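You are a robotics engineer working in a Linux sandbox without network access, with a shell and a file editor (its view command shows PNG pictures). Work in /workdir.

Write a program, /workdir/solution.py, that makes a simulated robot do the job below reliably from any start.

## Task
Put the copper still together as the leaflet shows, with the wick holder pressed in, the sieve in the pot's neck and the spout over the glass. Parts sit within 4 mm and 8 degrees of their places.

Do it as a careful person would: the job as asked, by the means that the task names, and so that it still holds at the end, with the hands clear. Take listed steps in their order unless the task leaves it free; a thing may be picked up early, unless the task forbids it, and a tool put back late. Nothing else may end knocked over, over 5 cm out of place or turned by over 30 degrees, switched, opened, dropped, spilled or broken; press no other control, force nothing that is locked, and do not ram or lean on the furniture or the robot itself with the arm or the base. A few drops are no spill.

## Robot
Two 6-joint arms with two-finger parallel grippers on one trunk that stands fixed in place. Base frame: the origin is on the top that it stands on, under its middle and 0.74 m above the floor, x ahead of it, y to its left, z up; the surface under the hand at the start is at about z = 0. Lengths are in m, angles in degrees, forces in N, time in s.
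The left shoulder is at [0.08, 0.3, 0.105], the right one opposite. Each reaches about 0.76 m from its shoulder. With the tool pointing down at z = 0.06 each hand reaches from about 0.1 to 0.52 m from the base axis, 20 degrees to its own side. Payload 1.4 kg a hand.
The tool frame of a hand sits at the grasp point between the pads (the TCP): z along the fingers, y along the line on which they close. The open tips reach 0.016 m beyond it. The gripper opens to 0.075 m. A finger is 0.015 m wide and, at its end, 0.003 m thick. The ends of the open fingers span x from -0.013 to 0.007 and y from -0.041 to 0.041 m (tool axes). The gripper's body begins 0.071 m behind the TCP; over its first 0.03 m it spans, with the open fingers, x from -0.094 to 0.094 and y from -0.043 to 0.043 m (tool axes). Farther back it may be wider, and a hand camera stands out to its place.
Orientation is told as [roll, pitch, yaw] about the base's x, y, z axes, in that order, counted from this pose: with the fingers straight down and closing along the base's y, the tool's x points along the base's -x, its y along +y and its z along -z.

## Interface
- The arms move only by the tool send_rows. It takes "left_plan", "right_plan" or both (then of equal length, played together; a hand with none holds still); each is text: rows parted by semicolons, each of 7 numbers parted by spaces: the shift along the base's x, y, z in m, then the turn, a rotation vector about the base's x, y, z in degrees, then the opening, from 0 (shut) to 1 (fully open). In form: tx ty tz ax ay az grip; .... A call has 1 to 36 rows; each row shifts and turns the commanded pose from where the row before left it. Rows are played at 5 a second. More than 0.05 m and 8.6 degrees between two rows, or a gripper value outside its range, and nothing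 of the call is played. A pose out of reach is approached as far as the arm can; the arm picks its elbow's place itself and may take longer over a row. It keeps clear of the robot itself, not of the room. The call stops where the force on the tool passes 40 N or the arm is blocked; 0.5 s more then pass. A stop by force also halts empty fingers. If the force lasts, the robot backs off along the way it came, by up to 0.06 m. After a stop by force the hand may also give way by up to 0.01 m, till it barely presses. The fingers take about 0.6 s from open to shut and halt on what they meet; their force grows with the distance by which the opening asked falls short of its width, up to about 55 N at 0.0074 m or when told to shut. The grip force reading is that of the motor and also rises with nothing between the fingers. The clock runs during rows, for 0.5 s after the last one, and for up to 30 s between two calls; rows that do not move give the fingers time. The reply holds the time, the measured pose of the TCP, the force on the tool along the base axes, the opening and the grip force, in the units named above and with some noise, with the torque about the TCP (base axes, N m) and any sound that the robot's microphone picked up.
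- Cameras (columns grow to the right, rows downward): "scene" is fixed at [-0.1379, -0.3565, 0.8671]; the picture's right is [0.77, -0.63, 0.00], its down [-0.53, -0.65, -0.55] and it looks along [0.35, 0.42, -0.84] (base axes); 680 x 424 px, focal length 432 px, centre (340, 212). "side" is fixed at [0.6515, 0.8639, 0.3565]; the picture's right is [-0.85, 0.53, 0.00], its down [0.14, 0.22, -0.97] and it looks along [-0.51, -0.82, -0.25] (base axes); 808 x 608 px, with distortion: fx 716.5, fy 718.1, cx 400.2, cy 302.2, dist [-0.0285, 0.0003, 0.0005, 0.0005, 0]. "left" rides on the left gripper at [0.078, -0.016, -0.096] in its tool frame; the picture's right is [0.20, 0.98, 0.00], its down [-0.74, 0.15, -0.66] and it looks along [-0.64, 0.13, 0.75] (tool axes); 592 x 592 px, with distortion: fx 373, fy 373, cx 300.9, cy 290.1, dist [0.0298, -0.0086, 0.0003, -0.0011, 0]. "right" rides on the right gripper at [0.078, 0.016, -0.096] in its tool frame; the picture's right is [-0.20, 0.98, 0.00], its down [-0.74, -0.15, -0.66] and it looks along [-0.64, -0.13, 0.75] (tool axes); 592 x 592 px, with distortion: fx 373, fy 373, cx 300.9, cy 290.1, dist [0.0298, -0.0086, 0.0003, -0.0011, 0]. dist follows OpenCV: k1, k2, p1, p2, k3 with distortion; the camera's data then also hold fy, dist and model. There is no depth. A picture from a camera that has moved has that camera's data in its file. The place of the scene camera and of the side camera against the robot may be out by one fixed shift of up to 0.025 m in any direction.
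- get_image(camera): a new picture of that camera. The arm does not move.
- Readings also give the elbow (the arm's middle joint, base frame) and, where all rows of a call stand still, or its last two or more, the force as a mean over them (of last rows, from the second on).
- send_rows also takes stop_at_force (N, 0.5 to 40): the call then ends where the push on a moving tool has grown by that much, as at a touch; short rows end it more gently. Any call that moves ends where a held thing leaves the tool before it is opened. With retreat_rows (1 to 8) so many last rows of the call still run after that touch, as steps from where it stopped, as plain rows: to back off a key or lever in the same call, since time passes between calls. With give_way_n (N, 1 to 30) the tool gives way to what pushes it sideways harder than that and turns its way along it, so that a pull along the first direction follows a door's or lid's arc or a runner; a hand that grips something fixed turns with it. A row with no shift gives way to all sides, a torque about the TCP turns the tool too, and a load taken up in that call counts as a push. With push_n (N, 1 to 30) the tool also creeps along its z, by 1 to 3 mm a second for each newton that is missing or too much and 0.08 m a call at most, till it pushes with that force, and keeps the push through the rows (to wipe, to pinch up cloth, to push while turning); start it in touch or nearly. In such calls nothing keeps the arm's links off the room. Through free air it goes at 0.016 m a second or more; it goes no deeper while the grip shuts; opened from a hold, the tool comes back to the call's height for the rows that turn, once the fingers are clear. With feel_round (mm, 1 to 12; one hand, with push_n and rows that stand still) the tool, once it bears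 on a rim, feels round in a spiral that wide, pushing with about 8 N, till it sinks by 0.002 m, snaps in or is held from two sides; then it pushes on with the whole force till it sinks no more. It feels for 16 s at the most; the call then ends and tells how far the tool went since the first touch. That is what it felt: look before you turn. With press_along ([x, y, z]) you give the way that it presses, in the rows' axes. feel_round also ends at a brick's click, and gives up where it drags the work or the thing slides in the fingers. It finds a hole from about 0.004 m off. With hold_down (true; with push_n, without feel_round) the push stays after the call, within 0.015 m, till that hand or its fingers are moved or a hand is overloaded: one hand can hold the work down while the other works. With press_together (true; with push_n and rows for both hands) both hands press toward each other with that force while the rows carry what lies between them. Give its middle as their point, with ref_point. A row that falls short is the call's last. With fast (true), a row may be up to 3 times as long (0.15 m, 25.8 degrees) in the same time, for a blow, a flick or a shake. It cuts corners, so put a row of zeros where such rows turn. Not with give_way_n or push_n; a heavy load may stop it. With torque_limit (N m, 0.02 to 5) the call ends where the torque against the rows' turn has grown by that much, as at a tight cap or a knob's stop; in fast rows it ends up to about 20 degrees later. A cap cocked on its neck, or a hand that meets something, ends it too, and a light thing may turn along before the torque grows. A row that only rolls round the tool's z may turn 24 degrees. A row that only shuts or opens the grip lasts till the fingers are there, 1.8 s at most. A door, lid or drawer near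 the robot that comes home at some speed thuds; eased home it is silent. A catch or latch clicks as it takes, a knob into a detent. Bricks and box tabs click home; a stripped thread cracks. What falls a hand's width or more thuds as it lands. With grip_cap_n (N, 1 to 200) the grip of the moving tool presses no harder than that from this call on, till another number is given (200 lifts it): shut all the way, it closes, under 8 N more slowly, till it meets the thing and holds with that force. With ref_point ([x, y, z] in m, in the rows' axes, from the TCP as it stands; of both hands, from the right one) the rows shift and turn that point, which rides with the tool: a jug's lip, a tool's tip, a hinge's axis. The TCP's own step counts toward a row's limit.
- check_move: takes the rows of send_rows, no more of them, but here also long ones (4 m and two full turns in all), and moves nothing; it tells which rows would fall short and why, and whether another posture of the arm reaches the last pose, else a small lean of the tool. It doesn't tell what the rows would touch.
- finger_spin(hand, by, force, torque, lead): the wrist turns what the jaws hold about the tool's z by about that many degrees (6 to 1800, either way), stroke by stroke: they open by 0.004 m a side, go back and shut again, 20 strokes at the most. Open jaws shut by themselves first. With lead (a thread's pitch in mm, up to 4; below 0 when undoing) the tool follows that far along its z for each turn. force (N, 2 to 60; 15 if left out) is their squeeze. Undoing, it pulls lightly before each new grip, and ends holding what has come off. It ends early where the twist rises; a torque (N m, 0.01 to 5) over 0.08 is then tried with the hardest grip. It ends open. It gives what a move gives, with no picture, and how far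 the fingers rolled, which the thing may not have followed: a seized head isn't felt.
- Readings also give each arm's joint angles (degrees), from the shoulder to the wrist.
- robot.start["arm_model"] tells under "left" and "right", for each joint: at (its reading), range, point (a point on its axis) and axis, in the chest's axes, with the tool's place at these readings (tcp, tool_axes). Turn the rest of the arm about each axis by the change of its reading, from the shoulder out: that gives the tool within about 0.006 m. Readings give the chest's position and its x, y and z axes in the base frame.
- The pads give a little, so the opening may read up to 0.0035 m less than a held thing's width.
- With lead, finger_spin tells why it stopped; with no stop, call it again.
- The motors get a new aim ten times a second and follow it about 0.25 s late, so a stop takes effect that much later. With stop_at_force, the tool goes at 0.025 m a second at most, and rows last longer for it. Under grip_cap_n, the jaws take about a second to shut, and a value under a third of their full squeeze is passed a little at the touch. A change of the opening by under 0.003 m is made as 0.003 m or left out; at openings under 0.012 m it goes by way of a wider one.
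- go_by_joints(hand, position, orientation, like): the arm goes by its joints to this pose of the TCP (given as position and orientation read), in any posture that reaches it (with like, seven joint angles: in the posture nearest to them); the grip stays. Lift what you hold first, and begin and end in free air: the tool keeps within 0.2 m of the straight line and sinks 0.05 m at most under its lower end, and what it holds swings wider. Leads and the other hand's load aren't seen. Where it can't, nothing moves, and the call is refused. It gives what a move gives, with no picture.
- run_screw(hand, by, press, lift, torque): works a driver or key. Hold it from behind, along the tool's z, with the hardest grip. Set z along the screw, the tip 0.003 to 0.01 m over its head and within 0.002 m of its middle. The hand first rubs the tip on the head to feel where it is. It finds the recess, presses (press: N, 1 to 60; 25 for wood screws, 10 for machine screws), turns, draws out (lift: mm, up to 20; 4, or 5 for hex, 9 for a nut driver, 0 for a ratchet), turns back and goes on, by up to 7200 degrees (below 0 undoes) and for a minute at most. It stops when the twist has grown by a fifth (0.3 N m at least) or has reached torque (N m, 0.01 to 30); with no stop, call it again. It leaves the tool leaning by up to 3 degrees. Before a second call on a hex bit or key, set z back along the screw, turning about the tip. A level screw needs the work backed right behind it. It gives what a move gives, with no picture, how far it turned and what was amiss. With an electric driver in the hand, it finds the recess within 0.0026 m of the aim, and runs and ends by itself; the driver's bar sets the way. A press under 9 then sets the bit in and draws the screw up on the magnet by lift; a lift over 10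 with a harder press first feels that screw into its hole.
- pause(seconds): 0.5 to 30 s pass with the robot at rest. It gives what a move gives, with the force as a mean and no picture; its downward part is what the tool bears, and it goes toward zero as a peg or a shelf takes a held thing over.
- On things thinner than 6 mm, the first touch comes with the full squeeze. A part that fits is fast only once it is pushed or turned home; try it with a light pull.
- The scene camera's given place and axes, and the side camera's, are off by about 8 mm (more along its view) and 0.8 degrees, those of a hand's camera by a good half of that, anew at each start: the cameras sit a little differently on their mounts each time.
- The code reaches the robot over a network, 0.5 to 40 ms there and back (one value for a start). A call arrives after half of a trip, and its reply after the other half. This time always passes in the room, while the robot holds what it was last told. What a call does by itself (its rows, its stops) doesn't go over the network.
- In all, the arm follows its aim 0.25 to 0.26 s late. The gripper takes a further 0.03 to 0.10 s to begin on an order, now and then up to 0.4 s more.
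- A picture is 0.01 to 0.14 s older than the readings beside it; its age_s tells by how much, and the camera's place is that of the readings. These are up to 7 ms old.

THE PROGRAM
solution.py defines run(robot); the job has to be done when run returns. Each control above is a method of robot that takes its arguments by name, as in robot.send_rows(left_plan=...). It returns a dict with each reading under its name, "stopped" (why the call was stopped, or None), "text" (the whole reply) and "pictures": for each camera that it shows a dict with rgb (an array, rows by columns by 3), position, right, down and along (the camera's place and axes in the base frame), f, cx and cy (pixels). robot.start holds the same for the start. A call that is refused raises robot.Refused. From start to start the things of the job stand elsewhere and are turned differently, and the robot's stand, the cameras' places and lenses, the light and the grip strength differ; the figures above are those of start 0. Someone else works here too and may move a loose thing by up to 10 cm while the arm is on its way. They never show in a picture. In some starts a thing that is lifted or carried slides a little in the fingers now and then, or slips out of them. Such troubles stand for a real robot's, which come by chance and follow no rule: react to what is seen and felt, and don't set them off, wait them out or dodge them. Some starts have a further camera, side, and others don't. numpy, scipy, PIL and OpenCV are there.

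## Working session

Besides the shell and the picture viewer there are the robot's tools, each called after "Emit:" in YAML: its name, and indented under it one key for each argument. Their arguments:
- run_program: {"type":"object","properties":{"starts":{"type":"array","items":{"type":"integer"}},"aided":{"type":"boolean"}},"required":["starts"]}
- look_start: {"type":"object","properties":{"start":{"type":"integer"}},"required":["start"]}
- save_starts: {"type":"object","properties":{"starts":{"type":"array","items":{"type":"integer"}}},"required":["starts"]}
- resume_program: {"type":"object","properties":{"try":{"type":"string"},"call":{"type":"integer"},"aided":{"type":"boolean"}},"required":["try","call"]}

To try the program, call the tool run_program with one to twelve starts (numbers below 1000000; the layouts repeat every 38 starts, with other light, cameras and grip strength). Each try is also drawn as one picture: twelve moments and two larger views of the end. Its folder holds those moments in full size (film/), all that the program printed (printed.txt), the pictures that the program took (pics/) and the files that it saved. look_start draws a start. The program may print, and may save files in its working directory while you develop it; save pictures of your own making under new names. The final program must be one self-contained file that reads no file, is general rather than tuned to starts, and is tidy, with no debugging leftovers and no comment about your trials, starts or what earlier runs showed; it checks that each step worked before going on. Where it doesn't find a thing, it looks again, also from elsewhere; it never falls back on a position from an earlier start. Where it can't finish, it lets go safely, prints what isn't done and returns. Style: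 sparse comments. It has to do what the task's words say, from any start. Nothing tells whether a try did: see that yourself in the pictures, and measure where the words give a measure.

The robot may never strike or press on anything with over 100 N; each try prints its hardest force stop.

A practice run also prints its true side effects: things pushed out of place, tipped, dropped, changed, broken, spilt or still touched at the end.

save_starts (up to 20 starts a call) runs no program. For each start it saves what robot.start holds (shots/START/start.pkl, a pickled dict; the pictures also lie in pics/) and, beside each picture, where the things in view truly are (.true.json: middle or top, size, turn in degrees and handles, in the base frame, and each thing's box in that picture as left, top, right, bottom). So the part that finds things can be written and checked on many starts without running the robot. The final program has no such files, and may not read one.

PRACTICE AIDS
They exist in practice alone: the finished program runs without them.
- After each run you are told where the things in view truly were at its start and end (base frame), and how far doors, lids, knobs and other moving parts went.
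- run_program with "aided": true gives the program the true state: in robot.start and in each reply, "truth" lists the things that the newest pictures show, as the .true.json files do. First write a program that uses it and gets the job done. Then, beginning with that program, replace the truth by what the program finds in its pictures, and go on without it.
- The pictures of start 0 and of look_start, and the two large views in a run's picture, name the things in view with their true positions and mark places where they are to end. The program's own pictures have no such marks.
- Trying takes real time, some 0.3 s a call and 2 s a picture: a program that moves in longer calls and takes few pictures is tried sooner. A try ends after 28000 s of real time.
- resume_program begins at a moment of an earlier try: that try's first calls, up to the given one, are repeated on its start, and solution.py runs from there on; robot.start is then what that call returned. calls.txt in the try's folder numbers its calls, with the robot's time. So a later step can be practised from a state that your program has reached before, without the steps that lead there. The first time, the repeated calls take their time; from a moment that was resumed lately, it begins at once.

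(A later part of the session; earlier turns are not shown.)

```bash
cd /workdir; cat src/h_plan.py
```

```text
from g_sight import *


# ---------------------------------------------------------------- where the parts belong

# What each part sits on, where on it, and how far it is let down into it (mm).
SEATS = {
    'burner': ('board', (0, 0, 20), 7),
    'wick': ('burner', (0, 0, 20.8), 9.2),
    'trivet': ('board', (0, 0, 20), 12),
    'pot': ('trivet', (0, 0, 60.2), 7.7),
    'sieve': ('pot', (0, 0, 71), 18.7),
    'column': ('pot', (0, 0, 78.3), 11.6),
    'dome': ('column', (0, 0, 45), 11.8),
    'glass': ('board', (196, 0, 20), 5),
    'pail': ('board', (130, 0, 70), 14),
    'coil': ('pail', (0, 0, 2.5), 30.5),
    'pipe': ('dome', (0, 0, -19.2), 12),
    'thermometer': ('pipe', (0, 0, 116.5), 16.2),
}
FOLDS = {'trivet': 3, 'pail': 1, 'pipe': 1}
NECK, CUP = 74 * MM * UP, 122 * MM * UP


def seat(world, name):
    base, at, _ = SEATS[name]
    p = apply(world.where(base), np.array(at) * MM)
    if name != 'pipe':
        return shift(p) @ spin(2, heading(world.where('board')))
    neck, cup = apply(world.where('dome'), NECK), apply(world.where('coil'), CUP)
    way = unit((cup - neck) * [1, 1, 0])
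    spare = (cup - neck) @ way - 130 * MM
    return shift(np.r_[neck[:2], p[2]] + 0.3 * spare * way) @ spin(2, np.arctan2(way[1], way[0]))


def headroom(name):
    """How far above its seat the part is clear of everything."""
    return (87.2 if name == 'coil' else SEATS[name][2]) * MM


def turned_like(name, T, model):
    """T turned about its axis to the model's heading, as far as the part's symmetry allows."""
    angle = heading(inv(T) @ model)
    pitch = 2 * np.pi / FOLDS[name] if name in FOLDS else 1e-6
    return T @ spin(2, pitch * np.round(angle / pitch))


def unrolled(name, T):
    if name in FOLDS:
        return T
    return pose((spin(2, np.arctan2(T[1, 2], T[0, 2])) @ spin(1, tilt(T)))[:3, :3], T[:3, 3])


# ---------------------------------------------------------------- grips

Zone = namedtuple('Zone', 'width spots cost frame wall turns', defaults=(0, np.eye(4), 0, (0,)))
Grips = namedtuple('Grips', 'frames widths depths costs grace')
BACK, LIFT = 45 * MM, 25 * MM


def on_arc(index):
    path = SHAPES['pipe'].solids[2].path
    way = path[index + 1] - path[index - 1]
    return shift(path[index]) @ spin(1, np.arctan2(way[0], way[2]))


def askew(name):
    """Zones in which the jaws take a small turned part by two opposite corners."""
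    rz = SHAPES[name].solids[0].rz
    rz = np.r_[rz, rz * [-1, 1]]
    for angle in DEG * np.arange(15, 91, 15):
        along = rz @ [np.cos(angle), np.sin(angle)]
        a, b = rz[along > along.max() - 1e-6].mean(0), rz[along < along.min() + 1e-6].mean(0)
        if np.ptp(along) > 0.88 * norm(a - b):
            yield Zone(np.ptp(along) / MM, [(0, 11.5)], 3, shift([0, *(a + b) / 2]) @ spin(0, angle))


# The jaws close across the z axis of a zone's frame, or across a wall round it.
# A spot is a height along that axis and how far beyond the TCP it is held (mm).
ZONES = {
    'burner': [Zone(47.8, [(14, 8), (15, 11), (17, 11), (10, 3)])],
    'wick': [Zone(22, [(15, 11), (18, 11), (17, 8)]), *askew('wick')],
    'trivet': [Zone(10.2, [(63, 3)], wall=42.8, turns=range(0, 120, 15)),
               Zone(7.2, [(35, 6)], 3, shift([0, 0.043, 0]), turns=range(0, 360, 30)),
               *(Zone(9.8, [(0, 4)], 3, spin(2, a * DEG) @ shift([0.0428, 0, 0.063]) @ spin(0, np.pi / 2), turns=(0, 180))
                 for a in (0, 30, 60))],
    'pot': [Zone(48, [(81, 0), (83, 6), (80, 10)])],
    'sieve': [Zone(12.2, [(29, 4), (30, 9), (32, 11)]), Zone(39.6, [(1.2, 10)], 3)],
    'column': [Zone(47.8, [(42, 0), (44, 7), (30, 0)])],
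    'dome': [Zone(19, [(67, 4), (68, 9)]), Zone(58.8, [(29, 2)], 2)],
    'glass': [Zone(39.8, [(27, 0), (29, 6), (20, 3)])],
    'pail': [Zone(3.9, [(83, 7)], wall=35.5, turns=range(0, 360, 15)), Zone(71, [(62, 5)], 1, turns=range(0, 360, 15))],
    'coil': [Zone(18, [(102.5, 8), (105, 10), (108, 4)]), Zone(50.6, [(62, -3), (62, 6)], 2), Zone(10, [(22, 8)], 4)],
    'pipe': [*(Zone(9.6, [(0, depth)], cost, on_arc(k), turns=range(0, 360, 30))
               for k, cost in ((12, 0.5), (17, 0), (22, 0.2)) for depth in (2, 12.5)),
             *(Zone(9.6, [(0, 12.5)], 2.5, on_arc(k), turns=(90, 270)) for k in (7, 28, 33)),
             Zone(12.2, [(122, 4), (122, 11)], 1.5, turns=range(0, 360, 30))],
    'thermometer': [Zone(29.8, [(24.7, 3), (24.7, 8), (23, 11.5), (21, 12)]), *askew('thermometer')],
}
PAD = np.array([(x, 0, z) for z in np.arange(15.5, -35, -4)
                for x in np.linspace(0.71 * z - 16, 6.5, int(7 - z / 5))]) * MM


@cache
def grips(name):
    """The tool's poses in the part's frame at which the hand fits round it."""
    shape, arm, found = SHAPES[name], Arm('left'), []
    rolls = spin(2, np.arange(6) * np.pi / 3 if name == 'coil' else np.zeros(1))

    def distance(frames, points):
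        points = apply(frames, points)
        return np.min([shape.distance(apply(T, points.reshape(-1, 3))) for T in rolls], 0).reshape(points.shape[:2])

    for zone in ZONES[name]:
        leans = np.arange(-180, 180, 15 if name == 'pipe' or zone.cost > 2 else 7.5)
        height, depth, side, turn, lean = np.array([(*spot, side, turn, lean) for spot in zone.spots for turn in zone.turns
                                                    for side in {zone.wall, -zone.wall} for lean in leans]).T
        frames = (zone.frame @ spin(2, turn * DEG) @ shift(np.c_[0 * side, side, height] * MM) @ spin(1, lean * DEG)
                  @ pose(DOWN) @ shift(np.c_[4 * (side != 0), 0 * side, -depth] * MM))
        width = zone.width * MM
        gap = min(width + (22 if zone.wall else 16) * MM, FULL)
        balls, pads = arm.hand_balls(gap), PAD + [0, width / 2 + (3.5 if zone.wall else 0.8) * MM, 0]
        ok, least = np.ones(len(frames), bool), np.where(balls[:, 3] < 11 * MM, min(4 * MM, (gap - width) / 3), 8 * MM)
        for back in (0, 0.012, 0.025):
            ok[ok] = (distance(frames[ok] @ shift(-back * UP), balls[:, :3]) - balls[:, 3] > least).all(1)
        ok[ok] = distance(frames[ok], np.r_[pads, pads * [1, -1, 1]]).min(1) > 0
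        v = apply(inv(frames @ arm.lens()), [[0, 0, 0]])[:, 0]
        unseen = np.clip(abs(v[:, 1] / np.maximum(v[:, 2], MM) + 0.2) - 0.4, 0, 0.6)
        cost = zone.cost + 0.5 * (depth / 11) ** 2 + unseen + (lean / (30 if zone.wall else 150)) ** 2
        found.append([frames[ok], np.full(ok.sum(), width), depth[ok] * MM, cost[ok], np.zeros(ok.sum())])
    return Grips(*map(np.concatenate, zip(*found)))


# ---------------------------------------------------------------- plans

Move = namedtuple('Move', 'name arm width gap depth take leave lay_by')
Care = namedtuple('Care', 'play clearance room')
EASY, TIGHT, GRAZING = Care(14 * MM, 4 * MM, 3 * DEG), Care(8 * MM, 2 * MM, 2 * DEG), Care(4 * MM, -2.5 * MM, 1.5 * DEG)
LAYS = {name: [spin(1, angle * DEG) for angle in {'wick': (0, 90), 'coil': (90,), 'thermometer': (57, 90, 100)}.get(name, (0,))]
        for name in PARTS}
LAYS['pipe'] = attitudes('pipe', [94])
UNDERSIDE = np.r_[LINK_BALLS[3], CAMERA_BALLS, FINGER_BALLS[[0, 1, -6]]]


def opening(width, care):
    return min(max(width, 10 * MM) + care.play, FULL)


def stations(arm, tools, lift):
    """The postures at the part, drawn back from it, and raised."""
    return arm.solve(np.array([tools, tools @ shift(-BACK * UP), shift(lift * UP) @ tools]))


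class Place:
    """A pose of a part, and what it costs each arm to hold it there with each grip and turn."""

    def __init__(self, world, name, T, lift, choice, care, without=()):
        self.world, self.lift, self.choice, self.care, self.without = world, lift, choice, care, [name, *without]
        count = FOLDS.get(name, 24 if abs(T[2, 2]) > 0.99 else 48)
        self.turned, self.centre = T @ spin(2, np.arange(count) * 2 * np.pi / count), apply(T, SHAPES[name].centre)
        self.cost, self.checked = np.full((2, len(choice.frames), count), np.inf, np.float32), [False, False]
        rows = np.einsum('tj,gjk->gtk', self.turned[:, 2], choice.frames)
        low = rows[..., :3] @ UNDERSIDE[:, :3].T + rows[..., 3:] - UNDERSIDE[:, 3]
        low[..., -3:] -= abs(rows[..., 1:2]) * choice.widths[:, None, None] / 2
        grip, turn = np.nonzero(low.min(-1) > -3 * MM * choice.grace[:, None])
        tools = self.turned[turn] @ choice.frames[grip]
        for k, arm in enumerate(world.arms.values()):
            reach = norm(tools[:, :2, 3] - foot(arm.hand)[:2])
            near = np.flatnonzero(reach < 0.76)
            near = near[room(arm.solve(tools[near])) > 0]
            spare = room(stations(arm, tools[near], lift)).min(0)
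            cost = 2 * np.maximum(1 - spare / (15 * DEG), 0) ** 2 + (reach[near] / 0.5) ** 2
            cost += sum(4 * (apart(tools[near], tried) < 0.018) for tried in world.shunned[arm.hand] if len(near))
            self.cost[k, grip[near], turn[near]] = np.where(spare > care.room * (1 - choice.grace[grip[near]]), cost, np.inf)
        self.best = self.cost.min(2)
        points = apply(shift(LIFT / 2 * UP) @ T, SHAPES[name].balls[:, :3])
        if (world.gaps(points, SHAPES[name].balls[:, 3], [*self.without, *FIXTURES, *earlier(name)]) < -MM).any():
            self.best, self.checked = self.best + np.inf, [True, True]

    def check(self, k):
        """Adds the cost of coming close to other things."""
        arm = list(self.world.arms.values())[k]
        for width in np.unique(self.choice.widths):
            grip, turn = np.nonzero(np.isfinite(self.cost[k]) & (self.choice.widths == width)[:, None])
            at, back, raised = stations(arm, self.turned[turn] @ self.choice.frames[grip], self.lift)
            spare, least = np.full(len(at), FAR), self.care.clearance - 6 * MM * self.choice.grace[grip]
            for q in (at, back, (at + back) / 2, raised):
                for some in np.array_split(np.flatnonzero(spare > least), len(at) // 300 + 1):
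                    if len(some):
                        spare[some] = np.minimum(spare[some], self.world.clearance(
                            arm, q[some], opening(width, self.care), self.without, alone=True, tips=2.5))
            cost = 3 * np.maximum(1 - spare / 0.022, 0) ** 2 + np.maximum(2 - spare / MM, 0)
            self.cost[k, grip, turn] += np.where(spare > least, cost, np.inf)
        self.best, self.checked[k] = self.cost.min(2), True

    def checked_best(self):
        for k in (0, 1):
            if not self.checked[k]:
                self.check(k)
        return self.best

    def tool(self, k, grip):
        return self.turned[self.cost[k, grip].argmin()] @ self.choice.frames[grip]


def earlier(name):
    return PARTS[:PARTS.index(name)]


def lay_bys(world, name, count, avoid):
    """Poses on free parts of the table, clear of some points, in which the part can be put down."""
    grid = apply(world.where('board'), np.mgrid[-0.48:0.6:0.015, -0.27:0.33:0.015, 0.005:0.006].reshape(3, -1).T)
    taken = np.min([world.gaps(grid + z * UP, 0, [name], table=False) for z in (0, 0.025, 0.055)], 0) < 8 * MM
    taken |= ~world.on_table(grid, -0.03)
    cells, shape, lays = grid[~taken, :2], SHAPES[name], LAYS[name]
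    if len(avoid) and world.holder(name) and abs(tilt(np.array(lays)) - tilt(world.rested[name])).min() > 10 * DEG:
        lays = [*lays, pose(world.rested[name][:3, :3])]
    reach = np.sort([norm(cells - foot(hand)[:2]) for hand in SIDE], 0)
    free = np.min([cKDTree(grid[taken, :2]).query(cells)[0], reach[0] - 0.11, norm(cells) - 0.08], 0)
    worth = 10 * np.minimum(free, 0.11) - 4 * abs(reach[0] - 0.35) - 3 * np.maximum(reach[1] - 0.45, 0)
    size = max(norm(apply(R, shape.balls[:, :3] - shape.centre)[:, :2]).max() for R in lays)
    worth[(free < size + 0.01) | (reach[0] < 0.17)] = -np.inf
    for point in avoid:
        worth[norm(cells - point[:2]) < size + 0.13] = -np.inf
    found = []
    for _ in range(count):
        if worth.max() == -np.inf:
            break
        cell = cells[worth.argmax()]
        worth[norm(cells - cell) < 0.28 / np.sqrt(count)] = -np.inf
        for R in lays:
            for yaw in np.arange(0, 360 / FOLDS.get(name, 1), 30 if name in FOLDS or abs(R[2, 2]) < 0.999 else 360):
                T = spin(2, yaw * DEG) @ R
                found.append(shift([*cell - apply(T, shape.centre)[:2], -lowest(name, T)]) @ T)
    return found


def cheapest(places, goals, in_hand, price):
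    """The cheapest moves to one of the first places, each as (from, arm, grip, to), and their cost."""
    costs, legs, source, best = np.array([place.best for place in places]), [], None, ([], np.inf)
    for _ in range(4):
        down = (in_hand + costs).reshape(len(places), -1)
        legs.append((down.argmin(1), source))
        if down[:goals].min() < best[1]:
            moves, to = [], down[:goals].min(1).argmin()
            for how, origin in legs[::-1]:
                k, grip = divmod(how[to], costs.shape[2])
                moves.insert(0, (None if origin is None else origin[k, grip], k, grip, to))
                to = moves[0][0]
            best = moves, down[:goals].min()
        up = down.min(1)[:, None, None] + costs + price
        up[:goals] = np.inf
        source, in_hand = up.argmin(0), up.min(0)
    return best


def hands_apart(arms, frames, widths, care):
    """Whether two hands fit round one part together, and each can draw back from it."""
    a, b = (np.r_[arm.hand_balls(width), arm.hand_balls(opening(width, care))] for arm, width in zip(arms, widths))
    between = shift(np.array([0, 0.02, 0])[:, None] * UP) @ inv(frames[0]) @ frames[1] @ shift(-np.array([0, 0, 0.02])[:, None] * UP)
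    return separation(apply(between, b[:, :3]), 1.4 * b[:, 3], a[:, :3], 1.4 * a[:, 3]).min() > care.clearance / 2


def meeting(world, name, arms, frames, care, rng):
    """The cost of the best pose in mid-air at which both arms can hold the part with these grips, and that pose."""
    T = pose(Rotation.random(1500, rng).as_matrix(), rng.uniform([0.12, -0.3, 0.08], [0.5, 0.3, 0.28], (1500, 3)))
    T = T[world.on_table(T[:, :3, 3], -0.05)] @ shift(-SHAPES[name].centre)
    for arm, frame in zip(arms, frames):
        T = T[room(arm.solve(T @ frame)) > 2 * care.room]
    q = [arm.solve(T @ frame @ shift(-np.array([0, BACK])[:, None, None] * UP)) for arm, frame in zip(arms, frames)]
    spare, shape = np.minimum(*map(room, q)).min(0), SHAPES[name].balls
    if not len(T):
        return np.inf, None
    (a, ra), (b, rb) = (arm.balls(postures[0], FULL) for arm, postures in zip(arms, q))
    links_end = sum(map(len, LINK_BALLS[:3]))
    clear = np.min([separation(a, ra, b[:, :links_end], rb[:links_end]), separation(b, rb, a[:, :links_end], ra[:links_end]),
                    world.gaps(apply(T, shape[:, :3]), shape[:, 3], [name]).min(1),
                    *(world.clearance(arm, some, FULL, [name], alone=True) for arm, both in zip(arms, q) for some in both)], 0)
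    cost = 3 * np.maximum(1 - spare / (20 * DEG), 0) ** 2 + 3 * np.maximum(1 - clear / FAR, 0) ** 2 + 5 * T[:, 2, 3]
    cost[(spare < 2 * care.room) | (clear < 0.02)] = np.inf
    return cost.min(), T[cost.argmin()]


def hand_over(world, name, choice, care, holding, finishing, rng):
    """A pass from hand to hand, given what each grip costs before and after it: the giver, both grips and both tools' poses."""
    arms, count, found = list(world.arms.values()), FOLDS.get(name, 24), []
    cost = holding[:, :, None] + finishing[::-1, None]
    if cost.min() == np.inf:
        return None
    odds = np.exp((cost.min() - cost) / 2).ravel()
    for k, i, j in zip(*np.unravel_index(rng.choice(len(odds), 2000, p=odds / odds.sum()), cost.shape)):
        pair, frames = (arms[k], arms[1 - k]), (choice.frames[i], spin(2, 2 * np.pi * rng.integers(count) / count) @ choice.frames[j])
        if frames[0][:3, 2] @ frames[1][:3, 2] < 0.4 and hands_apart(pair, frames, choice.widths[[i, j]], care):
            found.append((*meeting(world, name, pair, frames, care, rng), k, i, j, frames))
        if len(found) > 150 or sum(option[0] < np.inf for option in found) > 15:
            break
    price, T, k, i, j, frames = min(found, key=lambda option: option[0] + cost[option[2:5]], default=[np.inf] * 6)
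    return (k, i, j, T @ frames[0], T @ frames[1]) if price < np.inf else None


def plan(world, name, care, without=(), avoid=(), rng=None):
    """The first move on the part's way to its seat, or else to a place clear of the points to avoid. With rng, by a hand-over."""
    arms, holder, choice = list(world.arms.values()), world.holder(name), grips(name)
    price, start, found = choice.costs + 4, None, (None, np.inf)

    def move(k, grip, take, leave, lay_by):
        return Move(name, arms[k], choice.widths[grip], opening(choice.widths[grip], care), choice.depths[grip], take, leave, lay_by)

    if holder:
        choice = Grips(*(np.r_[a, [b]] for a, b in zip(choice, (inv(world.poses[name]), holder.gap + MM, 0, 0, 1))))
        price = np.r_[price, np.inf]
    else:
        start = Place(world, name, unrolled(name, world.where(name)), LIFT, choice, care, without)
        if start.checked_best().min() == np.inf:
            return None
    in_hand = np.full((2, len(price)), np.inf) if holder else start.best + price
    if holder:
        in_hand[arms.index(holder), -1] = 6
    places = [] if len(avoid) else [Place(world, name, seat(world, name), headroom(name) + 0.015, choice, care, without)]
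    if rng:
        places += [Place(world, name, T, LIFT, choice, care) for T in lay_bys(world, name, 6, ()) if T[2, 2] > 0.999]
        finishing = np.min([place.checked_best() + 8 * (place is not places[0]) for place in places], 0) + price
        if not (way := hand_over(world, name, choice, care, in_hand, finishing, rng)):
            return None
        k, i, j, giving, taking = way
        return move(1 - k, j, taking, giving, True) if holder else move(k, i, start.tool(k, i), giving, True)
    for count, enough in ((0, 12), (6, 19), (24, np.inf)):
        places += [Place(world, name, T, LIFT, choice, care, without) for T in lay_bys(world, name, count, avoid)]
        while places:
            moves, cost = cheapest(places, len(places) if len(avoid) else 1, in_hand, price)
            open_points = [(places[j], k) for i, k, _, to in moves for j in (i, to) if j is not None and not places[j].checked[k]]
            if moves and not open_points:
                _, k, grip, to = moves[0]
                found = move(k, grip, start and start.tool(k, grip), places[to].tool(k, grip), to > 0 or len(avoid) > 0), cost
            if not open_points:
                break
            open_points[0][0].check(open_points[0][1])
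        if found[1] < enough:
            break
    return found[0]


def next_move(world, name, stow, rng):
    """The next move for the sake of this part: with it, or with another that is in the way. To stow is to put a load down."""
    loads = [arm.load for arm in world.arms.values() if arm.load]
    points = world.where('board')[None, :3, 3] if name in loads else np.array([world.centre(name), seat(world, name)[:3, 3]])

    def attempt(part, without=(), aside=False):
        avoid = points if aside or part != name else ()
        for chance in (None,) if len(avoid) else (None, rng):
            for care in (EASY, TIGHT):
                if move := plan(world, part, care, without, avoid, chance):
                    return move

    for aside in (stow, not stow) if loads else (stow,):
        if move := attempt(loads[0] if loads else name, aside=aside):
            return move
    loose = [part for part in PARTS[PARTS.index(name) + 1:] if part in world.poses and not loads]
    nearness = {part: norm(apply(world.where(part), SHAPES[part].balls[:, :3])[:, None, :2] - points[:, :2]).min() for part in loose}
    loose = [part for part in sorted(loose, key=nearness.get) if nearness[part] < 0.16]
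    for count in range(1, len(loose) + 1):
        if attempt(name, loose[:count]):
            for part in loose[count - 1::-1]:
                if move := attempt(part):
                    return move
    for avoid in ((), points)[::-1 if stow else 1]:
        if move := plan(world, loads[0] if loads else name, GRAZING, (), avoid):
            return move
    raise Trouble(f'no way to bring the {name} to its place')


COLLAR, PROUD, STRADDLE, PUSH = 20.8 * MM, 12 * MM, 10 * MM, 32


def plan_press(world, name):
    """The arm, and the tool's pose from the top of the part, for a push with the fingertips."""
    yaw, lean = DEG * np.mgrid[0:360:15, -40:31:10].reshape(2, -1)
    frames = spin(2, yaw) @ spin(1, lean) @ pose(DOWN) @ shift(np.c_[5 * np.sign(lean), 0 * lean, 0 * lean - 15.5] * MM)
    tools, options = shift(apply(world.where(name), [0, 0, COLLAR])) @ frames, []
    for arm in world.arms.values():
        q = arm.solve(shift(np.array([-0.05, 0, BACK])[:, None, None] * UP) @ tools)
        spare = np.min([world.clearance(arm, some, STRADDLE, [name], alone=True) for some in q[1:]], 0)
        cost = (lean / 0.5) ** 2 + norm(tools[:, :2, 3] - foot(arm.hand)[:2]) - np.minimum(room(q).min(0), 0.2) * 5
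        cost[(room(q).min(0) < 2 * DEG) | (spare < 4 * MM)] = np.inf
        options.append((cost.min(), arm, frames[cost.argmin()]))
    cost, arm, frame = min(options, key=lambda option: option[0])
    if cost == np.inf:
        raise Trouble(f'no way to press the {name}')
    return arm, frame
```

```bash
cd /workdir; cat src/d_world.py; cat src/e_motion.py
```

```text
from c_models import *


# ---------------------------------------------------------------- the robot's body

def balls_of(*rows):
    return np.array([ball for row in rows for ball in row], float) * MM


LINK_BALLS = [
    balls_of([(0, 0, z, 36) for z in (70, 115, 160, 205)], [(0, 0, 264, 48)]),
    balls_of([(-35, 0, 15, 42), (-60, 0, 55, 36), (-60, 0, 245, 42)], [(-60, 0, z, 32) for z in (95, 130, 165, 200)]),
    balls_of([(0, 0, 40, 38), (-48, 0, 74, 44), (0, 0, 74, 38)]),
    balls_of([(-44, 0, -115, 33), (-44, 0, -148, 33)],
             [(x, y, -83, 19) for x in (-84, -58, -32, -6) for y in (-30, 0, 30)])]
CAMERA_BALLS = balls_of([(0, -8, -130, 12), (25, -11, -125, 10), (50, -14, -119, 10), (86, -18, -107, 14)],
                        [(*apply(mount('left'), MM * np.array([x, y, z - 13.5])) / MM, 7)
                         for x in (-7.5, 7.5) for y in (-7.5, 7.5) for z in (-7.5, 7.5)])
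FINGER_BALLS = balls_of(*([(x, r, z, r) for x in xs] for z, r, xs in (
    (14, 2.3, (-3, 4)), (7, 2.5, (-9, -2, 5)), (0, 3, (-13, -4, 5)), (-8, 3.7, (-18, -7, 4)), (-17, 5, (-23, -10, 3)),
    (-29, 7.5, (-30, -14, 2)), (-44, 10.5, (-37, -18, 0)), (-63, 12, (-84, -67, -50, -33, -16, 0)))))
FOOT_BALLS = balls_of([(0, 0, -75, 45), (0, 0, -35, 45), (0, 0, 0, 62)])
MAST_BALLS = balls_of([(0, 0, 25, 60), (0, 0, 70, 50), (-60, 0, 780, 130)],
                      [(-170 * t, 0, 100 + 500 * t, 28) for t in np.linspace(0, 1, 14)])
PADS = 5 * MM * UP
PLATE = Shape(box((-36, 36), (-100, 100), (0, 8)))
ARM_UNITS = np.repeat([DEG, DEG, MM, DEG, MM, DEG, MM, DEG], 3)
ARM_BIAS = ARM_UNITS * [0, 0.5, 0, 0.4, 0, 0, 0, 1, -2, 0, 0, 0, 1, 0, -3.5, 0, -0.9, 0, 0, 0, 0, 0, 0, 0]
ARM_DOUBT = ARM_UNITS * np.r_[0.5, 0.6, 0.6, 2.3, 1.7, 2.3, 3, 3, 5, 0.4, 0.5, 0.5, 10, 3, 3, 0.3, 0.4, 0.2, [0.6] * 3, [0.12] * 3]


class Arm:
    """An arm: its motor angles, and the errors of its joints, camera, foot and present posture."""

    def __init__(self, hand):
        self.hand, self.error = hand, ARM_BIAS
        self.q, self.gap, self.load = np.zeros(6), FULL, None

    def base(self, error):
        return shift(foot(self.hand)) @ small(error[..., 12:18])

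    def frames(self, q=None, error=None):
        error = self.error if error is None else error
        *rest, tool = (self.base(error) @ T for T in links((self.q if q is None else q) + error[..., :6]))
        return *rest, tool @ small(error[..., 18:])

    def tool(self, q=None, error=None):
        return self.frames(q, error)[-1]

    def lens(self, error=None):
        return mount(self.hand) @ small((self.error if error is None else error)[..., 6:12])

    def solve(self, T):
        return joints(inv(self.base(self.error)) @ T @ inv(small(self.error[18:]))) - self.error[:6]

    def hand_balls(self, gap):
        finger = FINGER_BALLS + [0, gap / 2, 0, 0]
        return np.r_[LINK_BALLS[3], CAMERA_BALLS * [1, SIDE[self.hand], 1, 1], finger, finger * [1, -1, 1, 1]]

    def balls(self, q, gap, extra=np.zeros((0, 4))):
        sets = [*LINK_BALLS[:3], np.r_[self.hand_balls(gap), extra]]
        points = np.concatenate([apply(T, b[:, :3]) for T, b in zip(self.frames(q), sets)], -2)
        return points, np.concatenate(sets)[:, 3]

    def height(self, q):
        points, radii = self.balls(q, self.gap)
        return (points[..., 2] - radii)[..., len(LINK_BALLS[0]):].min(-1)


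# ---------------------------------------------------------------- the scene

def block(xs, ys, zs):
    return Shape(box(*(np.array(span) / MM for span in (xs, ys, zs))))


LEAFLET_ROOM = Shape(Hull([(x, y, z) for x in (-214, 214) for y, z in ((-102, 0), (48, 268), (100, 268), (100, 0))], ''))
ROUND_TABLE = [block((-1.5, -0.66), (-1, 1), (0, 0.35)), block((0.85, 1.5), (-1, 1), (0, 0.35)),
               block((-1.5, 1.5), (0.39, 1), (0, 1))]
BEYOND_SHOULDERS = [block((-1, 1), (0.53, 1.5), (0, 0.3)), block((-1, 1), (-1.5, -0.53), (0, 0.3))]
AHEAD = Shape(Hull([(x, y, z) for y in (-900, 900) for x, z in ((390, 0), (540, 270), (900, 270), (900, 0))], ''),
              box((590, 900), (-900, 900), (0, 1000)))


def separation(a, ra, b, rb):
    """The least gap between two sets of balls, for each row of the first."""
    square = dot(a, a)[..., None] + dot(b, b)[..., None, :] - 2 * a @ b.swapaxes(-1, -2)
    return (np.sqrt(np.maximum(square, 0)) - ra[:, None] - rb).min((-1, -2))


class World:
    """Where everything is thought to be. A held thing's pose is kept in the frame of the tool."""

    def __init__(self):
        self.arms = {hand: Arm(hand) for hand in SIDE}
        self.poses, self.proof, self.last_seen, self.clues, self.rested, self.spout_seen = {}, {}, {}, {}, {}, False
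        self.shunned = {hand: [] for hand in SIDE}
        sizes = {**dict.fromkeys(SIDE, 24), **dict.fromkeys(SHAPES, 6)}
        ends = np.cumsum(list(sizes.values()))
        self.slots = {key: np.arange(end - size, end) for (key, size), end in zip(sizes.items(), ends)}
        self.cov = np.diag(np.r_[ARM_DOUBT, ARM_DOUBT, np.ones(6 * len(SHAPES))] ** 2)

    def holder(self, name):
        return next((arm for arm in self.arms.values() if arm.load == name), None)

    def other(self, arm):
        return next(a for a in self.arms.values() if a is not arm)

    def where(self, name):
        if name not in self.poses:
            raise Moved(f'the {name} has gone')
        arm = self.holder(name)
        return arm.tool() @ self.poses[name] if arm else self.poses[name]

    def centre(self, name):
        return apply(self.where(name), SHAPES[name].centre)

    def put(self, name, T, doubt, proof=0):
        slot = self.slots[name]
        self.poses[name], self.proof[name] = T, proof
        self.cov[slot], self.cov[:, slot] = 0, 0
        self.cov[slot, slot] = np.square(doubt)

    def forget(self, name):
        self.last_seen[name] = self.centre(name)
        del self.poses[name], self.proof[name]
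        for arm in self.arms.values():
            arm.load = None if arm.load == name else arm.load

    def assume(self, name, T, doubt):
        """Takes it as a measurement that the thing stands at T."""
        slot = self.slots[name]
        gain = self.cov[:, slot] @ np.linalg.inv(self.cov[self.block(name)] + np.diag(np.square(doubt)))
        self.restore(self.state(), gain @ offset(self.poses[name], T))
        self.cov = self.cov - gain @ self.cov[slot]

    def cruise(self):
        """The height above which no loose or unknown thing can be in the way."""
        return 0.11 if {*FIXTURES, 'pipe'} <= set(self.poses) else 0.165

    def on_table(self, points, margin=0.0):
        if 'board' not in self.poses:
            return (abs(points[..., :2] - [0.33, 0]) < [0.3 + margin, 0.55 + margin]).all(-1)
        return (abs(apply(inv(self.poses['board']), points)[..., :2] - [0.055, 0]) < [0.56 + margin, 0.3 + margin]).all(-1)

    def loosen(self, key, doubt):
        slot = self.slots[key][-len(doubt):]
        self.cov[slot, slot] += np.square(doubt)

    def block(self, name):
        return np.ix_(self.slots[name], self.slots[name])

    def shake(self, name, modes):
        """Adds doubt as to the thing's pose: it may have made any of these steps."""
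        self.cov[self.block(name)] += modes.T @ modes

    def state(self):
        return {hand: arm.error for hand, arm in self.arms.items()}, dict(self.poses)

    def restore(self, state, step=None):
        """Goes back to an earlier state, changed by a step."""
        step = np.zeros(len(self.cov)) if step is None else step
        for hand, error in state[0].items():
            self.arms[hand].error = error + step[self.slots[hand]]
        self.poses = {name: nudge(T, step[self.slots[name]]) if step[self.slots[name]].any() else T
                      for name, T in state[1].items()}

    def move(self, arm, q, gap):
        """Takes new readings. What was known of the error of the old posture fades."""
        kept, slot = np.exp(-travel(q, arm.q) / 0.15), self.slots[arm.hand][18:]
        arm.q, arm.gap, arm.error = q, gap, arm.error * np.repeat([1, kept], [18, 6])
        self.cov[slot] *= kept
        self.cov[:, slot] *= kept
        self.loosen(arm.hand, ARM_DOUBT[18:] * np.sqrt(1 - kept ** 2))

    def obstacles(self, without):
        found = [(LEAFLET_ROOM if name == 'leaflet' else SHAPES[name], self.where(name))
                 for name in self.poses if name not in without]
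        found += [(PLATE, shift(foot(hand) * [1, 1, 0])) for hand in SIDE]
        if 'board' in self.poses:
            found += [(shape, self.poses['board']) for shape in ROUND_TABLE]
        else:
            found += [(shape, np.eye(4)) for shape in BEYOND_SHOULDERS]
        return found if 'leaflet' in self.poses else found + [(AHEAD, np.eye(4))]

    def gaps(self, points, radii, without=(), table=True):
        """The distance of each ball from the table and the things on it."""
        flat, r = points.reshape(-1, 3), np.broadcast_to(radii, points.shape[:-1]).ravel()
        gap = np.minimum(flat[:, 2] - r + (0 if table else 1), FAR)
        for shape, T in self.obstacles(without):
            centre, half = apply(T, shape.centre), abs(T[:3, :3]) @ (shape.high - shape.low) / 2
            near = np.flatnonzero(abs(flat[:, 2] - centre[2]) < half[2] + r + gap)
            for k in (1, 0):
                near = near[abs(flat[near, k] - centre[k]) < half[k] + r[near] + gap[near]]
            if len(near):
                gap[near] = np.minimum(gap[near], shape.distance(apply(inv(T), flat[near])) - r[near])
        return gap.reshape(points.shape[:-1])

    def clearance(self, *how, **more):
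        return self.clearances(*how, **more).min(1)

    def clearances(self, arm, q, gap, without=(), load=None, alone=False, tips=1.0):
        """How far the arm keeps from the room and from the robot in each posture. A load is a name and its pose in the tool."""
        extra = np.zeros((0, 4))
        if load:
            extra = SHAPES[load[0]].balls
            extra, without = np.c_[apply(load[1], extra[:, :3]), extra[:, 3]], (*without, load[0])
        points, radii = arm.balls(q, gap, extra)
        upper, hand = len(LINK_BALLS[0]), sum(map(len, LINK_BALLS[:3]))
        best = (self.gaps(points[:, upper:], radii[upper:], without) * np.where(radii[upper:] < 6 * MM, tips, 1)).min(1)
        other = self.other(arm)
        fixed = [MAST_BALLS, FOOT_BALLS + [*foot(other.hand), 0]]
        if not alone:
            fixed.append(np.column_stack(other.balls(other.q, other.gap))[:hand + len(LINK_BALLS[3]) + 4] + [0, 0, 0, 0.02])
            fixed.append([[*other.tool()[:3, 3], 0.06]])
        fixed, own = np.concatenate(fixed), FOOT_BALLS + [*foot(arm.hand), 0.013]
        some = np.flatnonzero((radii > 0.01) | (np.arange(len(radii)) % 5 == 0))
        far = some[some >= hand]
        body = np.minimum(separation(points[:, some], radii[some], fixed[:, :3], fixed[:, 3]),
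                          separation(points[:, far], radii[far], own[:, :3], own[:, 3]))
        body = np.minimum(body, separation(points[:, far], radii[far], points[:, :upper], radii[:upper]))
        return np.c_[best, 1.5 * (body - 0.01)]

    def cast(self, eye, rays, without=()):
        """Distance and class of what each ray meets first."""
        best, kind = np.full(len(rays), np.inf), np.zeros(len(rays), int)
        bodies = [(SHAPES[name], self.where(name)) for name in self.poses if name not in without]
        for arm in self.arms.values():
            bodies += [(PALM, arm.tool()), *((FINGER, T) for T in fingers(arm.tool(), arm.gap))]
        for shape, T in bodies:
            c = apply(T, shape.centre) - eye
            mid = rays @ c
            near = np.flatnonzero((c @ c - mid * mid < shape.radius ** 2) & (mid > -shape.radius))
            if len(near):
                t, face = shape.cast(T, eye, rays[near])
                nearer = t < best[near]
                best[near[nearer]], kind[near[nearer]] = t[nearer], face[nearer]
        return best, kind

    def behind_robot(self, arm, eye, rays, reach):
        """Which rays meet the mast, a foot or the other arm within their reach."""
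        other = self.other(arm)
        balls = np.r_[np.column_stack(other.balls(other.q, other.gap))[:sum(map(len, LINK_BALLS)) + 4], MAST_BALLS,
                      np.column_stack(arm.balls(arm.q, arm.gap))[:len(LINK_BALLS[0])],
                      np.concatenate([FOOT_BALLS + [*foot(hand), 0] for hand in SIDE])]
        c = balls[:, :3] - eye
        mid = rays @ c.T
        return ((mid > 0) & (mid < reach[:, None]) & (dot(c, c) - mid * mid < (balls[:, 3] + 4 * MM) ** 2)).any(1)


def about_pads(T, shifts, turns):
    """Steps for a held thing at T: these shifts, and these turns about the middle of the pads."""
    return np.r_[np.c_[shifts, 0 * shifts], np.c_[np.cross(turns, T[:3, 3] - PADS), turns]]


def wobble(T, tool, size):
    """How a held thing may move between the pads: chiefly by sliding down and by swinging."""
    slides = np.r_[0.25 * MM * np.eye(3), 1.5 * MM * tool[2:3, :3] * [1, 0, 1]]
    return size * about_pads(T, slides, DEG * np.diag([1.2, 2, 1.2]))


def fingers(tool, gap):
    return [tool @ shift([0, s * gap / 2, 0]) @ np.diag([1.0, s, 1, 1]) for s in (1, -1)]


# ---------------------------------------------------------------- paths

LEVER = np.array([0.45, 0.45, 0.35, 0.25, 0.2, 0.12])


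def travel(a, b):
    return norm((a - b) * LEVER)


def grow(arm, ends, passable, rounds, rng):
    """Grows a tree of postures from either end till they meet. Returns the postures between the ends, or None."""
    nodes, parents, sides = ends, np.array([-1, -1]), np.array([0, 1])
    for k in range(2 * rounds):
        mine, others, count = np.flatnonzero(sides == k % 2), np.flatnonzero(sides != k % 2), 48
        near, far = nodes[rng.choice(mine, count)], nodes[rng.choice(others, count)]
        wander = near + rng.uniform(0, 1, (count, 1)) ** 2 * (far - near) + rng.normal(0, 0.35, near.shape)
        moved = rng.normal(0, 1, (count, 6)) * [0.04, 0.04, 0.04, 0, 0, 0.4] + [0, 0, 0.04, 0, 0, 0]
        aims = np.where(rng.random((count, 1)) < 0.5, wander, arm.solve(nudge(arm.tool(near), moved)))
        origin = mine[travel(aims[:, None], nodes[mine]).argmin(1)]
        share = np.minimum(rng.uniform(0.02, 0.14, count) / (travel(aims, nodes[origin]) + 1e-9), 1)
        aims = nodes[origin] + share[:, None] * (aims - nodes[origin])
        ok = passable(nodes[origin], aims)
        new = len(nodes) + np.arange(ok.sum())
        nodes, parents, sides = np.r_[nodes, aims[ok]], np.r_[parents, origin[ok]], np.r_[sides, 0 * new + k % 2]
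        if not len(new):
            continue
        length = travel(nodes[new, None], nodes[others]) * rng.uniform(1, 1.3, (len(new), len(others)))
        order = np.argsort(length.min(1))[:8]
        pairs = np.c_[new[order], others[length.argmin(1)[order]]]
        for pair in pairs[passable(*nodes[pairs.T])][:1]:
            chains = [[i] for i in pair]
            for chain in chains:
                while parents[chain[-1]] > 1:
                    chain.append(parents[chain[-1]])
            return nodes[chains[0] + chains[1]]
    return None


def route(world, arm, goal, gap, rng):
    """Postures that lead to the goal with as wide a berth as can be had, or None. A load stays low and over the table."""
    load = (arm.load, world.poses[arm.load]) if arm.load else None
    ends = np.array([arm.q, goal])
    at_ends, room_at_ends, low_at_ends = world.clearances(arm, ends, gap, load=load), room(ends), arm.height(ends)
    carried = arm.tool(ends) @ load[1] if load else None
    if at_ends[1, 0] < min(at_ends[0, 0], -3 * MM):
        return None

    def free(q):
        away = slope * travel(q[:, None], ends)
        ok = room(q) > min(room_at_ends.min() - 0.01, 0.03)
        ok &= arm.height(q) > np.minimum((low_at_ends - 5 * MM + 2 * away).min(1), cruise)
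        if load:
            T = arm.tool(q) @ load[1]
            ok &= (tilt(T) < tilt(carried).max() + 0.6 * licence) & (T[:, 2, 3] < carried[:, 2, 3].max() + 0.1 * licence)
            ok &= world.on_table(T[:, :3, 3], 0.03 * (licence - 1)) | (away.min(1) < 0.05 * slope * licence)
        if ok.any():
            least = np.minimum((at_ends - 2 * MM + away[ok, :, None]).min(1), berth)
            ok[ok] = (world.clearances(arm, q[ok], gap, load=load) > least).all(1)
        return ok

    def passable(a, b):
        run, u = spread(travel(a, b) / 0.01)
        u += 0.5 / np.bincount(run)[run]
        ok = np.ones(len(a), bool)
        for first in (0, 2, 1, 3):
            some = np.flatnonzero(ok[run] & (np.arange(len(run)) % 4 == first))
            if len(some):
                ok[run[some[~free(a[run[some]] + (b - a)[run[some]] * u[some, None])]]] = False
        return ok

    for berth, slope, licence, rounds in ((0.035, 0.15, 1, 6), (0.025, 0.12, 1, 10), (0.018, 0.08, 2, 15), (0.012, 0.05, 3, 25),
                                          (0.008, 0.03, 9, 50)):
        cruise = 0 if len(world.poses) == len(SHAPES) and (load or berth < 0.02) else world.cruise()
        if passable(ends[:1], ends[1:])[0]:
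            return [goal]
        between = grow(arm, ends, passable, rounds, rng)
        if between is not None:
            nodes = np.r_[ends, between]
            i, j = np.triu_indices(len(nodes), 1)
            cost = np.zeros((len(nodes),) * 2)
            cost[i, j] = (travel(nodes[i], nodes[j]) + 0.05) * passable(nodes[i], nodes[j])
            before, path = dijkstra(cost, directed=False, indices=1, return_predecessors=True)[1], [0]
            while path[-1] > -1 and path[-1] != 1:
                path.append(before[path[-1]])
            if path[-1] == 1:
                return list(nodes[path[1:]])
    return None


# ---------------------------------------------------------------- places to look from

def choose_view(world, arm, points, weights, spans, rng):
    """The posture from which the camera sees most of the weighted points at about their distances, and its worth."""
    count, other = 6000, world.other(arm)
    picks = rng.choice(len(points), count, p=weights / weights.sum())
    bearing = np.arctan2(*(points[picks] - foot(arm.hand))[:, 1::-1].T)
    turn, pitch, roll = (rng.normal(0, 1, (3, count)).T * [0.7, 0.45, 0.9] + [0, 0.4, 0]).T
    camera = spin(2, bearing + turn) @ spin(1, -pitch) @ pose(DOWN) @ spin(2, roll) @ arm.lens()
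    sight = unit(np.c_[rng.uniform(-0.25, 0.25, count), rng.uniform(-0.45, -0.25, count), np.ones(count)])
    sight = (camera[:, :3, :3] @ sight[..., None])[..., 0]
    camera[:, :3, 3] = points[picks] - sight * (spans[picks] * rng.uniform(0.7, 1.4, count))[:, None]
    q = arm.solve(camera @ inv(arm.lens()))
    q = q[(room(q) > 0.06) & (sight[:, 2] < -0.2)][:1200]
    q = q[arm.height(q) > world.cruise() + 5 * MM][:400]
    if not len(q):
        return 0, None
    cameras = arm.tool(q) @ arm.lens()
    shown = quality(cameras, points, spans)
    if other.load:
        lines = unit(points - (other.tool() @ other.lens())[:3, 3])
        shown *= 1.1 - dot(unit(points - cameras[:, None, :3, 3]), lines) ** 2
    price = 1 + 0.7 * travel(q, arm.q)
    order = np.argsort(-(shown @ weights) / price)[:200]
    order = order[(world.clearances(arm, q[order], arm.gap) > [0.03, 0.045 if other.load else 0.03]).all(1)][:12]
    best, now = (0, None), arm.q
    for k in order:
        some = np.flatnonzero(shown[k])
        arm.q = q[k]
        open_view = unhidden(world, arm, cameras[k, :3, 3], points[some])
        arm.q = now
        best = max(best, ((shown[k] * weights)[some] @ open_view / price[k], q[k]), key=lambda pair: pair[0])
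    return best


def quality(cameras, points, spans):
    """How well each camera shows each point, from 0 to 1, if nothing stands between."""
    v = apply(inv(cameras), points)
    reach, drop = norm(v), cameras[..., 2, 3:] - points[:, 2]
    x, y = np.moveaxis(v[..., :2] / np.maximum(v[..., 2:], MM), -1, 0)
    inside = np.clip(np.minimum(0.76 - abs(x), np.minimum(y + 0.74, -0.02 - y)) / 0.15, 0, 1)
    return inside * np.clip(2 - reach / spans, 0, 1) * np.clip(0.25 + drop / reach, 0, 1)


def unhidden(world, arm, eye, points, without=()):
    rays, reach = unit(points - eye), norm(points - eye)
    return (world.cast(eye, rays, without)[0] > reach - 6 * MM) & ~world.behind_robot(arm, eye, rays, reach)
from d_world import *


# ---------------------------------------------------------------- moving

REST = DEG * np.array([0, 10, 70, 60, 0, 0])
BAND, STILL = DEG * np.array([0.25, 0.55, 0.5, 0.5, 0.45, 0.4]), 0.08 * DEG


class Friction:
    """How far each joint's aim has to lead it: a sag, and a dead band in the sense of its travel."""

    def __init__(self):
        self.terms = np.c_[0 * BAND, BAND]
        self.cov = np.tile(np.diag([0.3 * DEG, 0.12 * DEG]) ** 2, (6, 1, 1))

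    def lead(self, sense):
        return self.terms[:, 0] + self.terms[:, 1] * sense

    def reload(self, sag=None):
        """A load was taken up, or put down again."""
        self.cov[1:5, 0, 0] += (0.5 * DEG) ** 2
        if sag is not None:
            self.terms[:, 0] = sag

    def learn(self, lead, step, distance):
        self.cov += np.diag([0.5 * DEG, 0.06 * DEG]) ** 2 * (distance + 0.006)
        h = np.c_[np.ones(6), np.sign(step)]
        spread = (self.cov @ h[..., None])[..., 0]
        gain = spread / (dot(spread, h) + (0.25 * DEG) ** 2)[:, None] * (abs(step) > STILL)[:, None]
        self.terms += gain * (lead - self.lead(np.sign(step)))[:, None]
        self.cov -= gain[:, :, None] * spread[:, None]


def ramp(start, end, pace):
    """Postures from start to end, one for each row, that speed up and slow down."""
    fine = links(np.linspace(start, end, 11))[-1]
    step = offset(fine[:-1], fine[1:])
    effort = 10 * max(norm(step[:, :3]).max() / 0.042, norm(step[:, 3:]).max() / (7.5 * DEG)) / pace
    rising = np.arange(int(np.ceil(effort + 1.34))) + 0.5
    speed = np.minimum(np.minimum(rising, rising[::-1]), 1.5)
    return start + np.cumsum(speed)[:, None] / speed.sum() * (end - start)


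class Driver:
    """Sends rows to the robot and keeps the world's arms up to date."""

    def __init__(self, robot, world):
        self.robot, self.world, self.rng = robot, world, np.random.default_rng(0)
        self.aim = {hand: read_pose(robot.start, hand) for hand in SIDE}
        self.opening = dict.fromkeys(SIDE, 1.0)
        self.friction = {hand: Friction() for hand in SIDE}
        self.read(robot.start)

    def read(self, reply):
        self.reply = reply
        for hand, arm in self.world.arms.items():
            self.world.move(arm, joints(shift(-foot(hand)) @ read_pose(reply, hand)), reply[hand + '_finger_gap'])

    def force(self, arm):
        return np.array(self.reply[arm.hand + '_contact_force'])

    def aimed(self, arm):
        return joints(shift(-foot(arm.hand)) @ self.aim[arm.hand])

    def play(self, arm, postures, gap=None, **options):
        """Plays one row for each posture. Returns why the arm stopped, or None."""
        hand = arm.hand
        if gap is not None:
            self.opening[hand] = float(np.clip(gap / FULL, 0, 1))
        aims = np.r_[[self.aim[hand]], shift(foot(hand)) @ links(np.array(postures))[-1]]
        steps = offset(aims[:-1], aims[1:]) / [1, 1, 1, DEG, DEG, DEG]
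        pieces = 1 + np.maximum(norm(steps[:, :3]) / 0.049, norm(steps[:, 3:]) / 8.5).astype(int)
        steps = np.repeat(steps / pieces[:, None], pieces, 0)
        for first in range(0, len(steps), 36):
            rows = [' '.join(f'{v:.6f}' for v in (*step, self.opening[hand])) for step in steps[first:first + 36]]
            try:
                reply = self.robot.send_rows(**{hand + '_plan': ';'.join(rows)}, **options)
            except self.robot.Refused as refusal:
                self.aim[hand] = aims[0] if first == 0 else read_pose(self.reply, hand)
                return f'refused: {refusal}'
            self.read(reply)
            stopped = reply['stopped'] or ('out of reach' if 'out of reach' in reply['text'] else None)
            if stopped:
                self.aim[hand] = read_pose(reply, hand)
                return stopped
        self.aim[hand] = aims[-1]
        return None

    def glide(self, arm, postures, pace=1.0, free=True, **options):
        """Takes the joints through the postures, allowing for their friction, and learns about it if nothing is touched."""
        friction, origin = self.friction[arm.hand], arm.q
        rows, start, lead = [], origin, self.aimed(arm) - origin
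        for end in postures:
            step = end - start
            lead = np.where(abs(step) > STILL, friction.lead(np.sign(step)), lead)
            rows += list(np.clip(ramp(start, end, pace) + lead, *LIMITS))
            start = end
        stopped = self.play(arm, rows, **options)
        if stopped:
            raise Trouble(f'the {arm.hand} arm was stopped: {stopped}')
        if free:
            friction.learn(rows[-1] - arm.q, step, travel(arm.q, origin))

    def go(self, arm, goal, gap=None):
        path = route(self.world, arm, goal, max(arm.gap, gap or 0), self.rng)
        if path is None:
            raise Trouble(f'no free way for the {arm.hand} arm')
        self.glide(arm, path, 0.6 if arm.load else 0.9, gap=gap)

    def reach(self, arm, T, pace=0.3, **options):
        """Moves the tool in a straight line."""
        step = offset(arm.tool(), T)
        postures = arm.solve(nudge(arm.tool(), np.linspace(0, 1, int(norm(step[:3]) / 0.05) + 2)[1:, None] * step))
        if room(postures).min() < -DEG:
            raise Trouble(f"the place is out of the {arm.hand} arm's reach")
        self.glide(arm, postures, pace, **options)

    def settle(self, arm, T, points, tolerance):
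        """Brings these points of the tool close to where T has them."""
        for k in range(7):
            self.reach(arm, T, 0.12)
            if norm((apply(arm.tool(), points) - apply(T, points)) * [1, 1, 0.6]).max() < tolerance * (1 + k / 8):
                return

    def sink(self, arm, T, left):
        """Lets the tool down to T, and aims lower while only friction keeps it short. left() is the way still to go."""
        idle = self.force(arm)[2]
        for extra in np.arange(4) * 3 * MM:
            before = left()
            self.reach(arm, shift(-extra * UP) @ T, 0.05, free=False)
            if left() < 1.5 * MM or self.force(arm)[2] > idle + 6 or (extra and before - left() < 0.8 * MM):
                return

    def grip(self, arm, gap, **options):
        for _ in range(3):
            if not (stopped := self.play(arm, [self.aimed(arm)] * 3, gap, **options)):
                return
        raise Trouble(f'the {arm.hand} hand was stopped: {stopped}')
```

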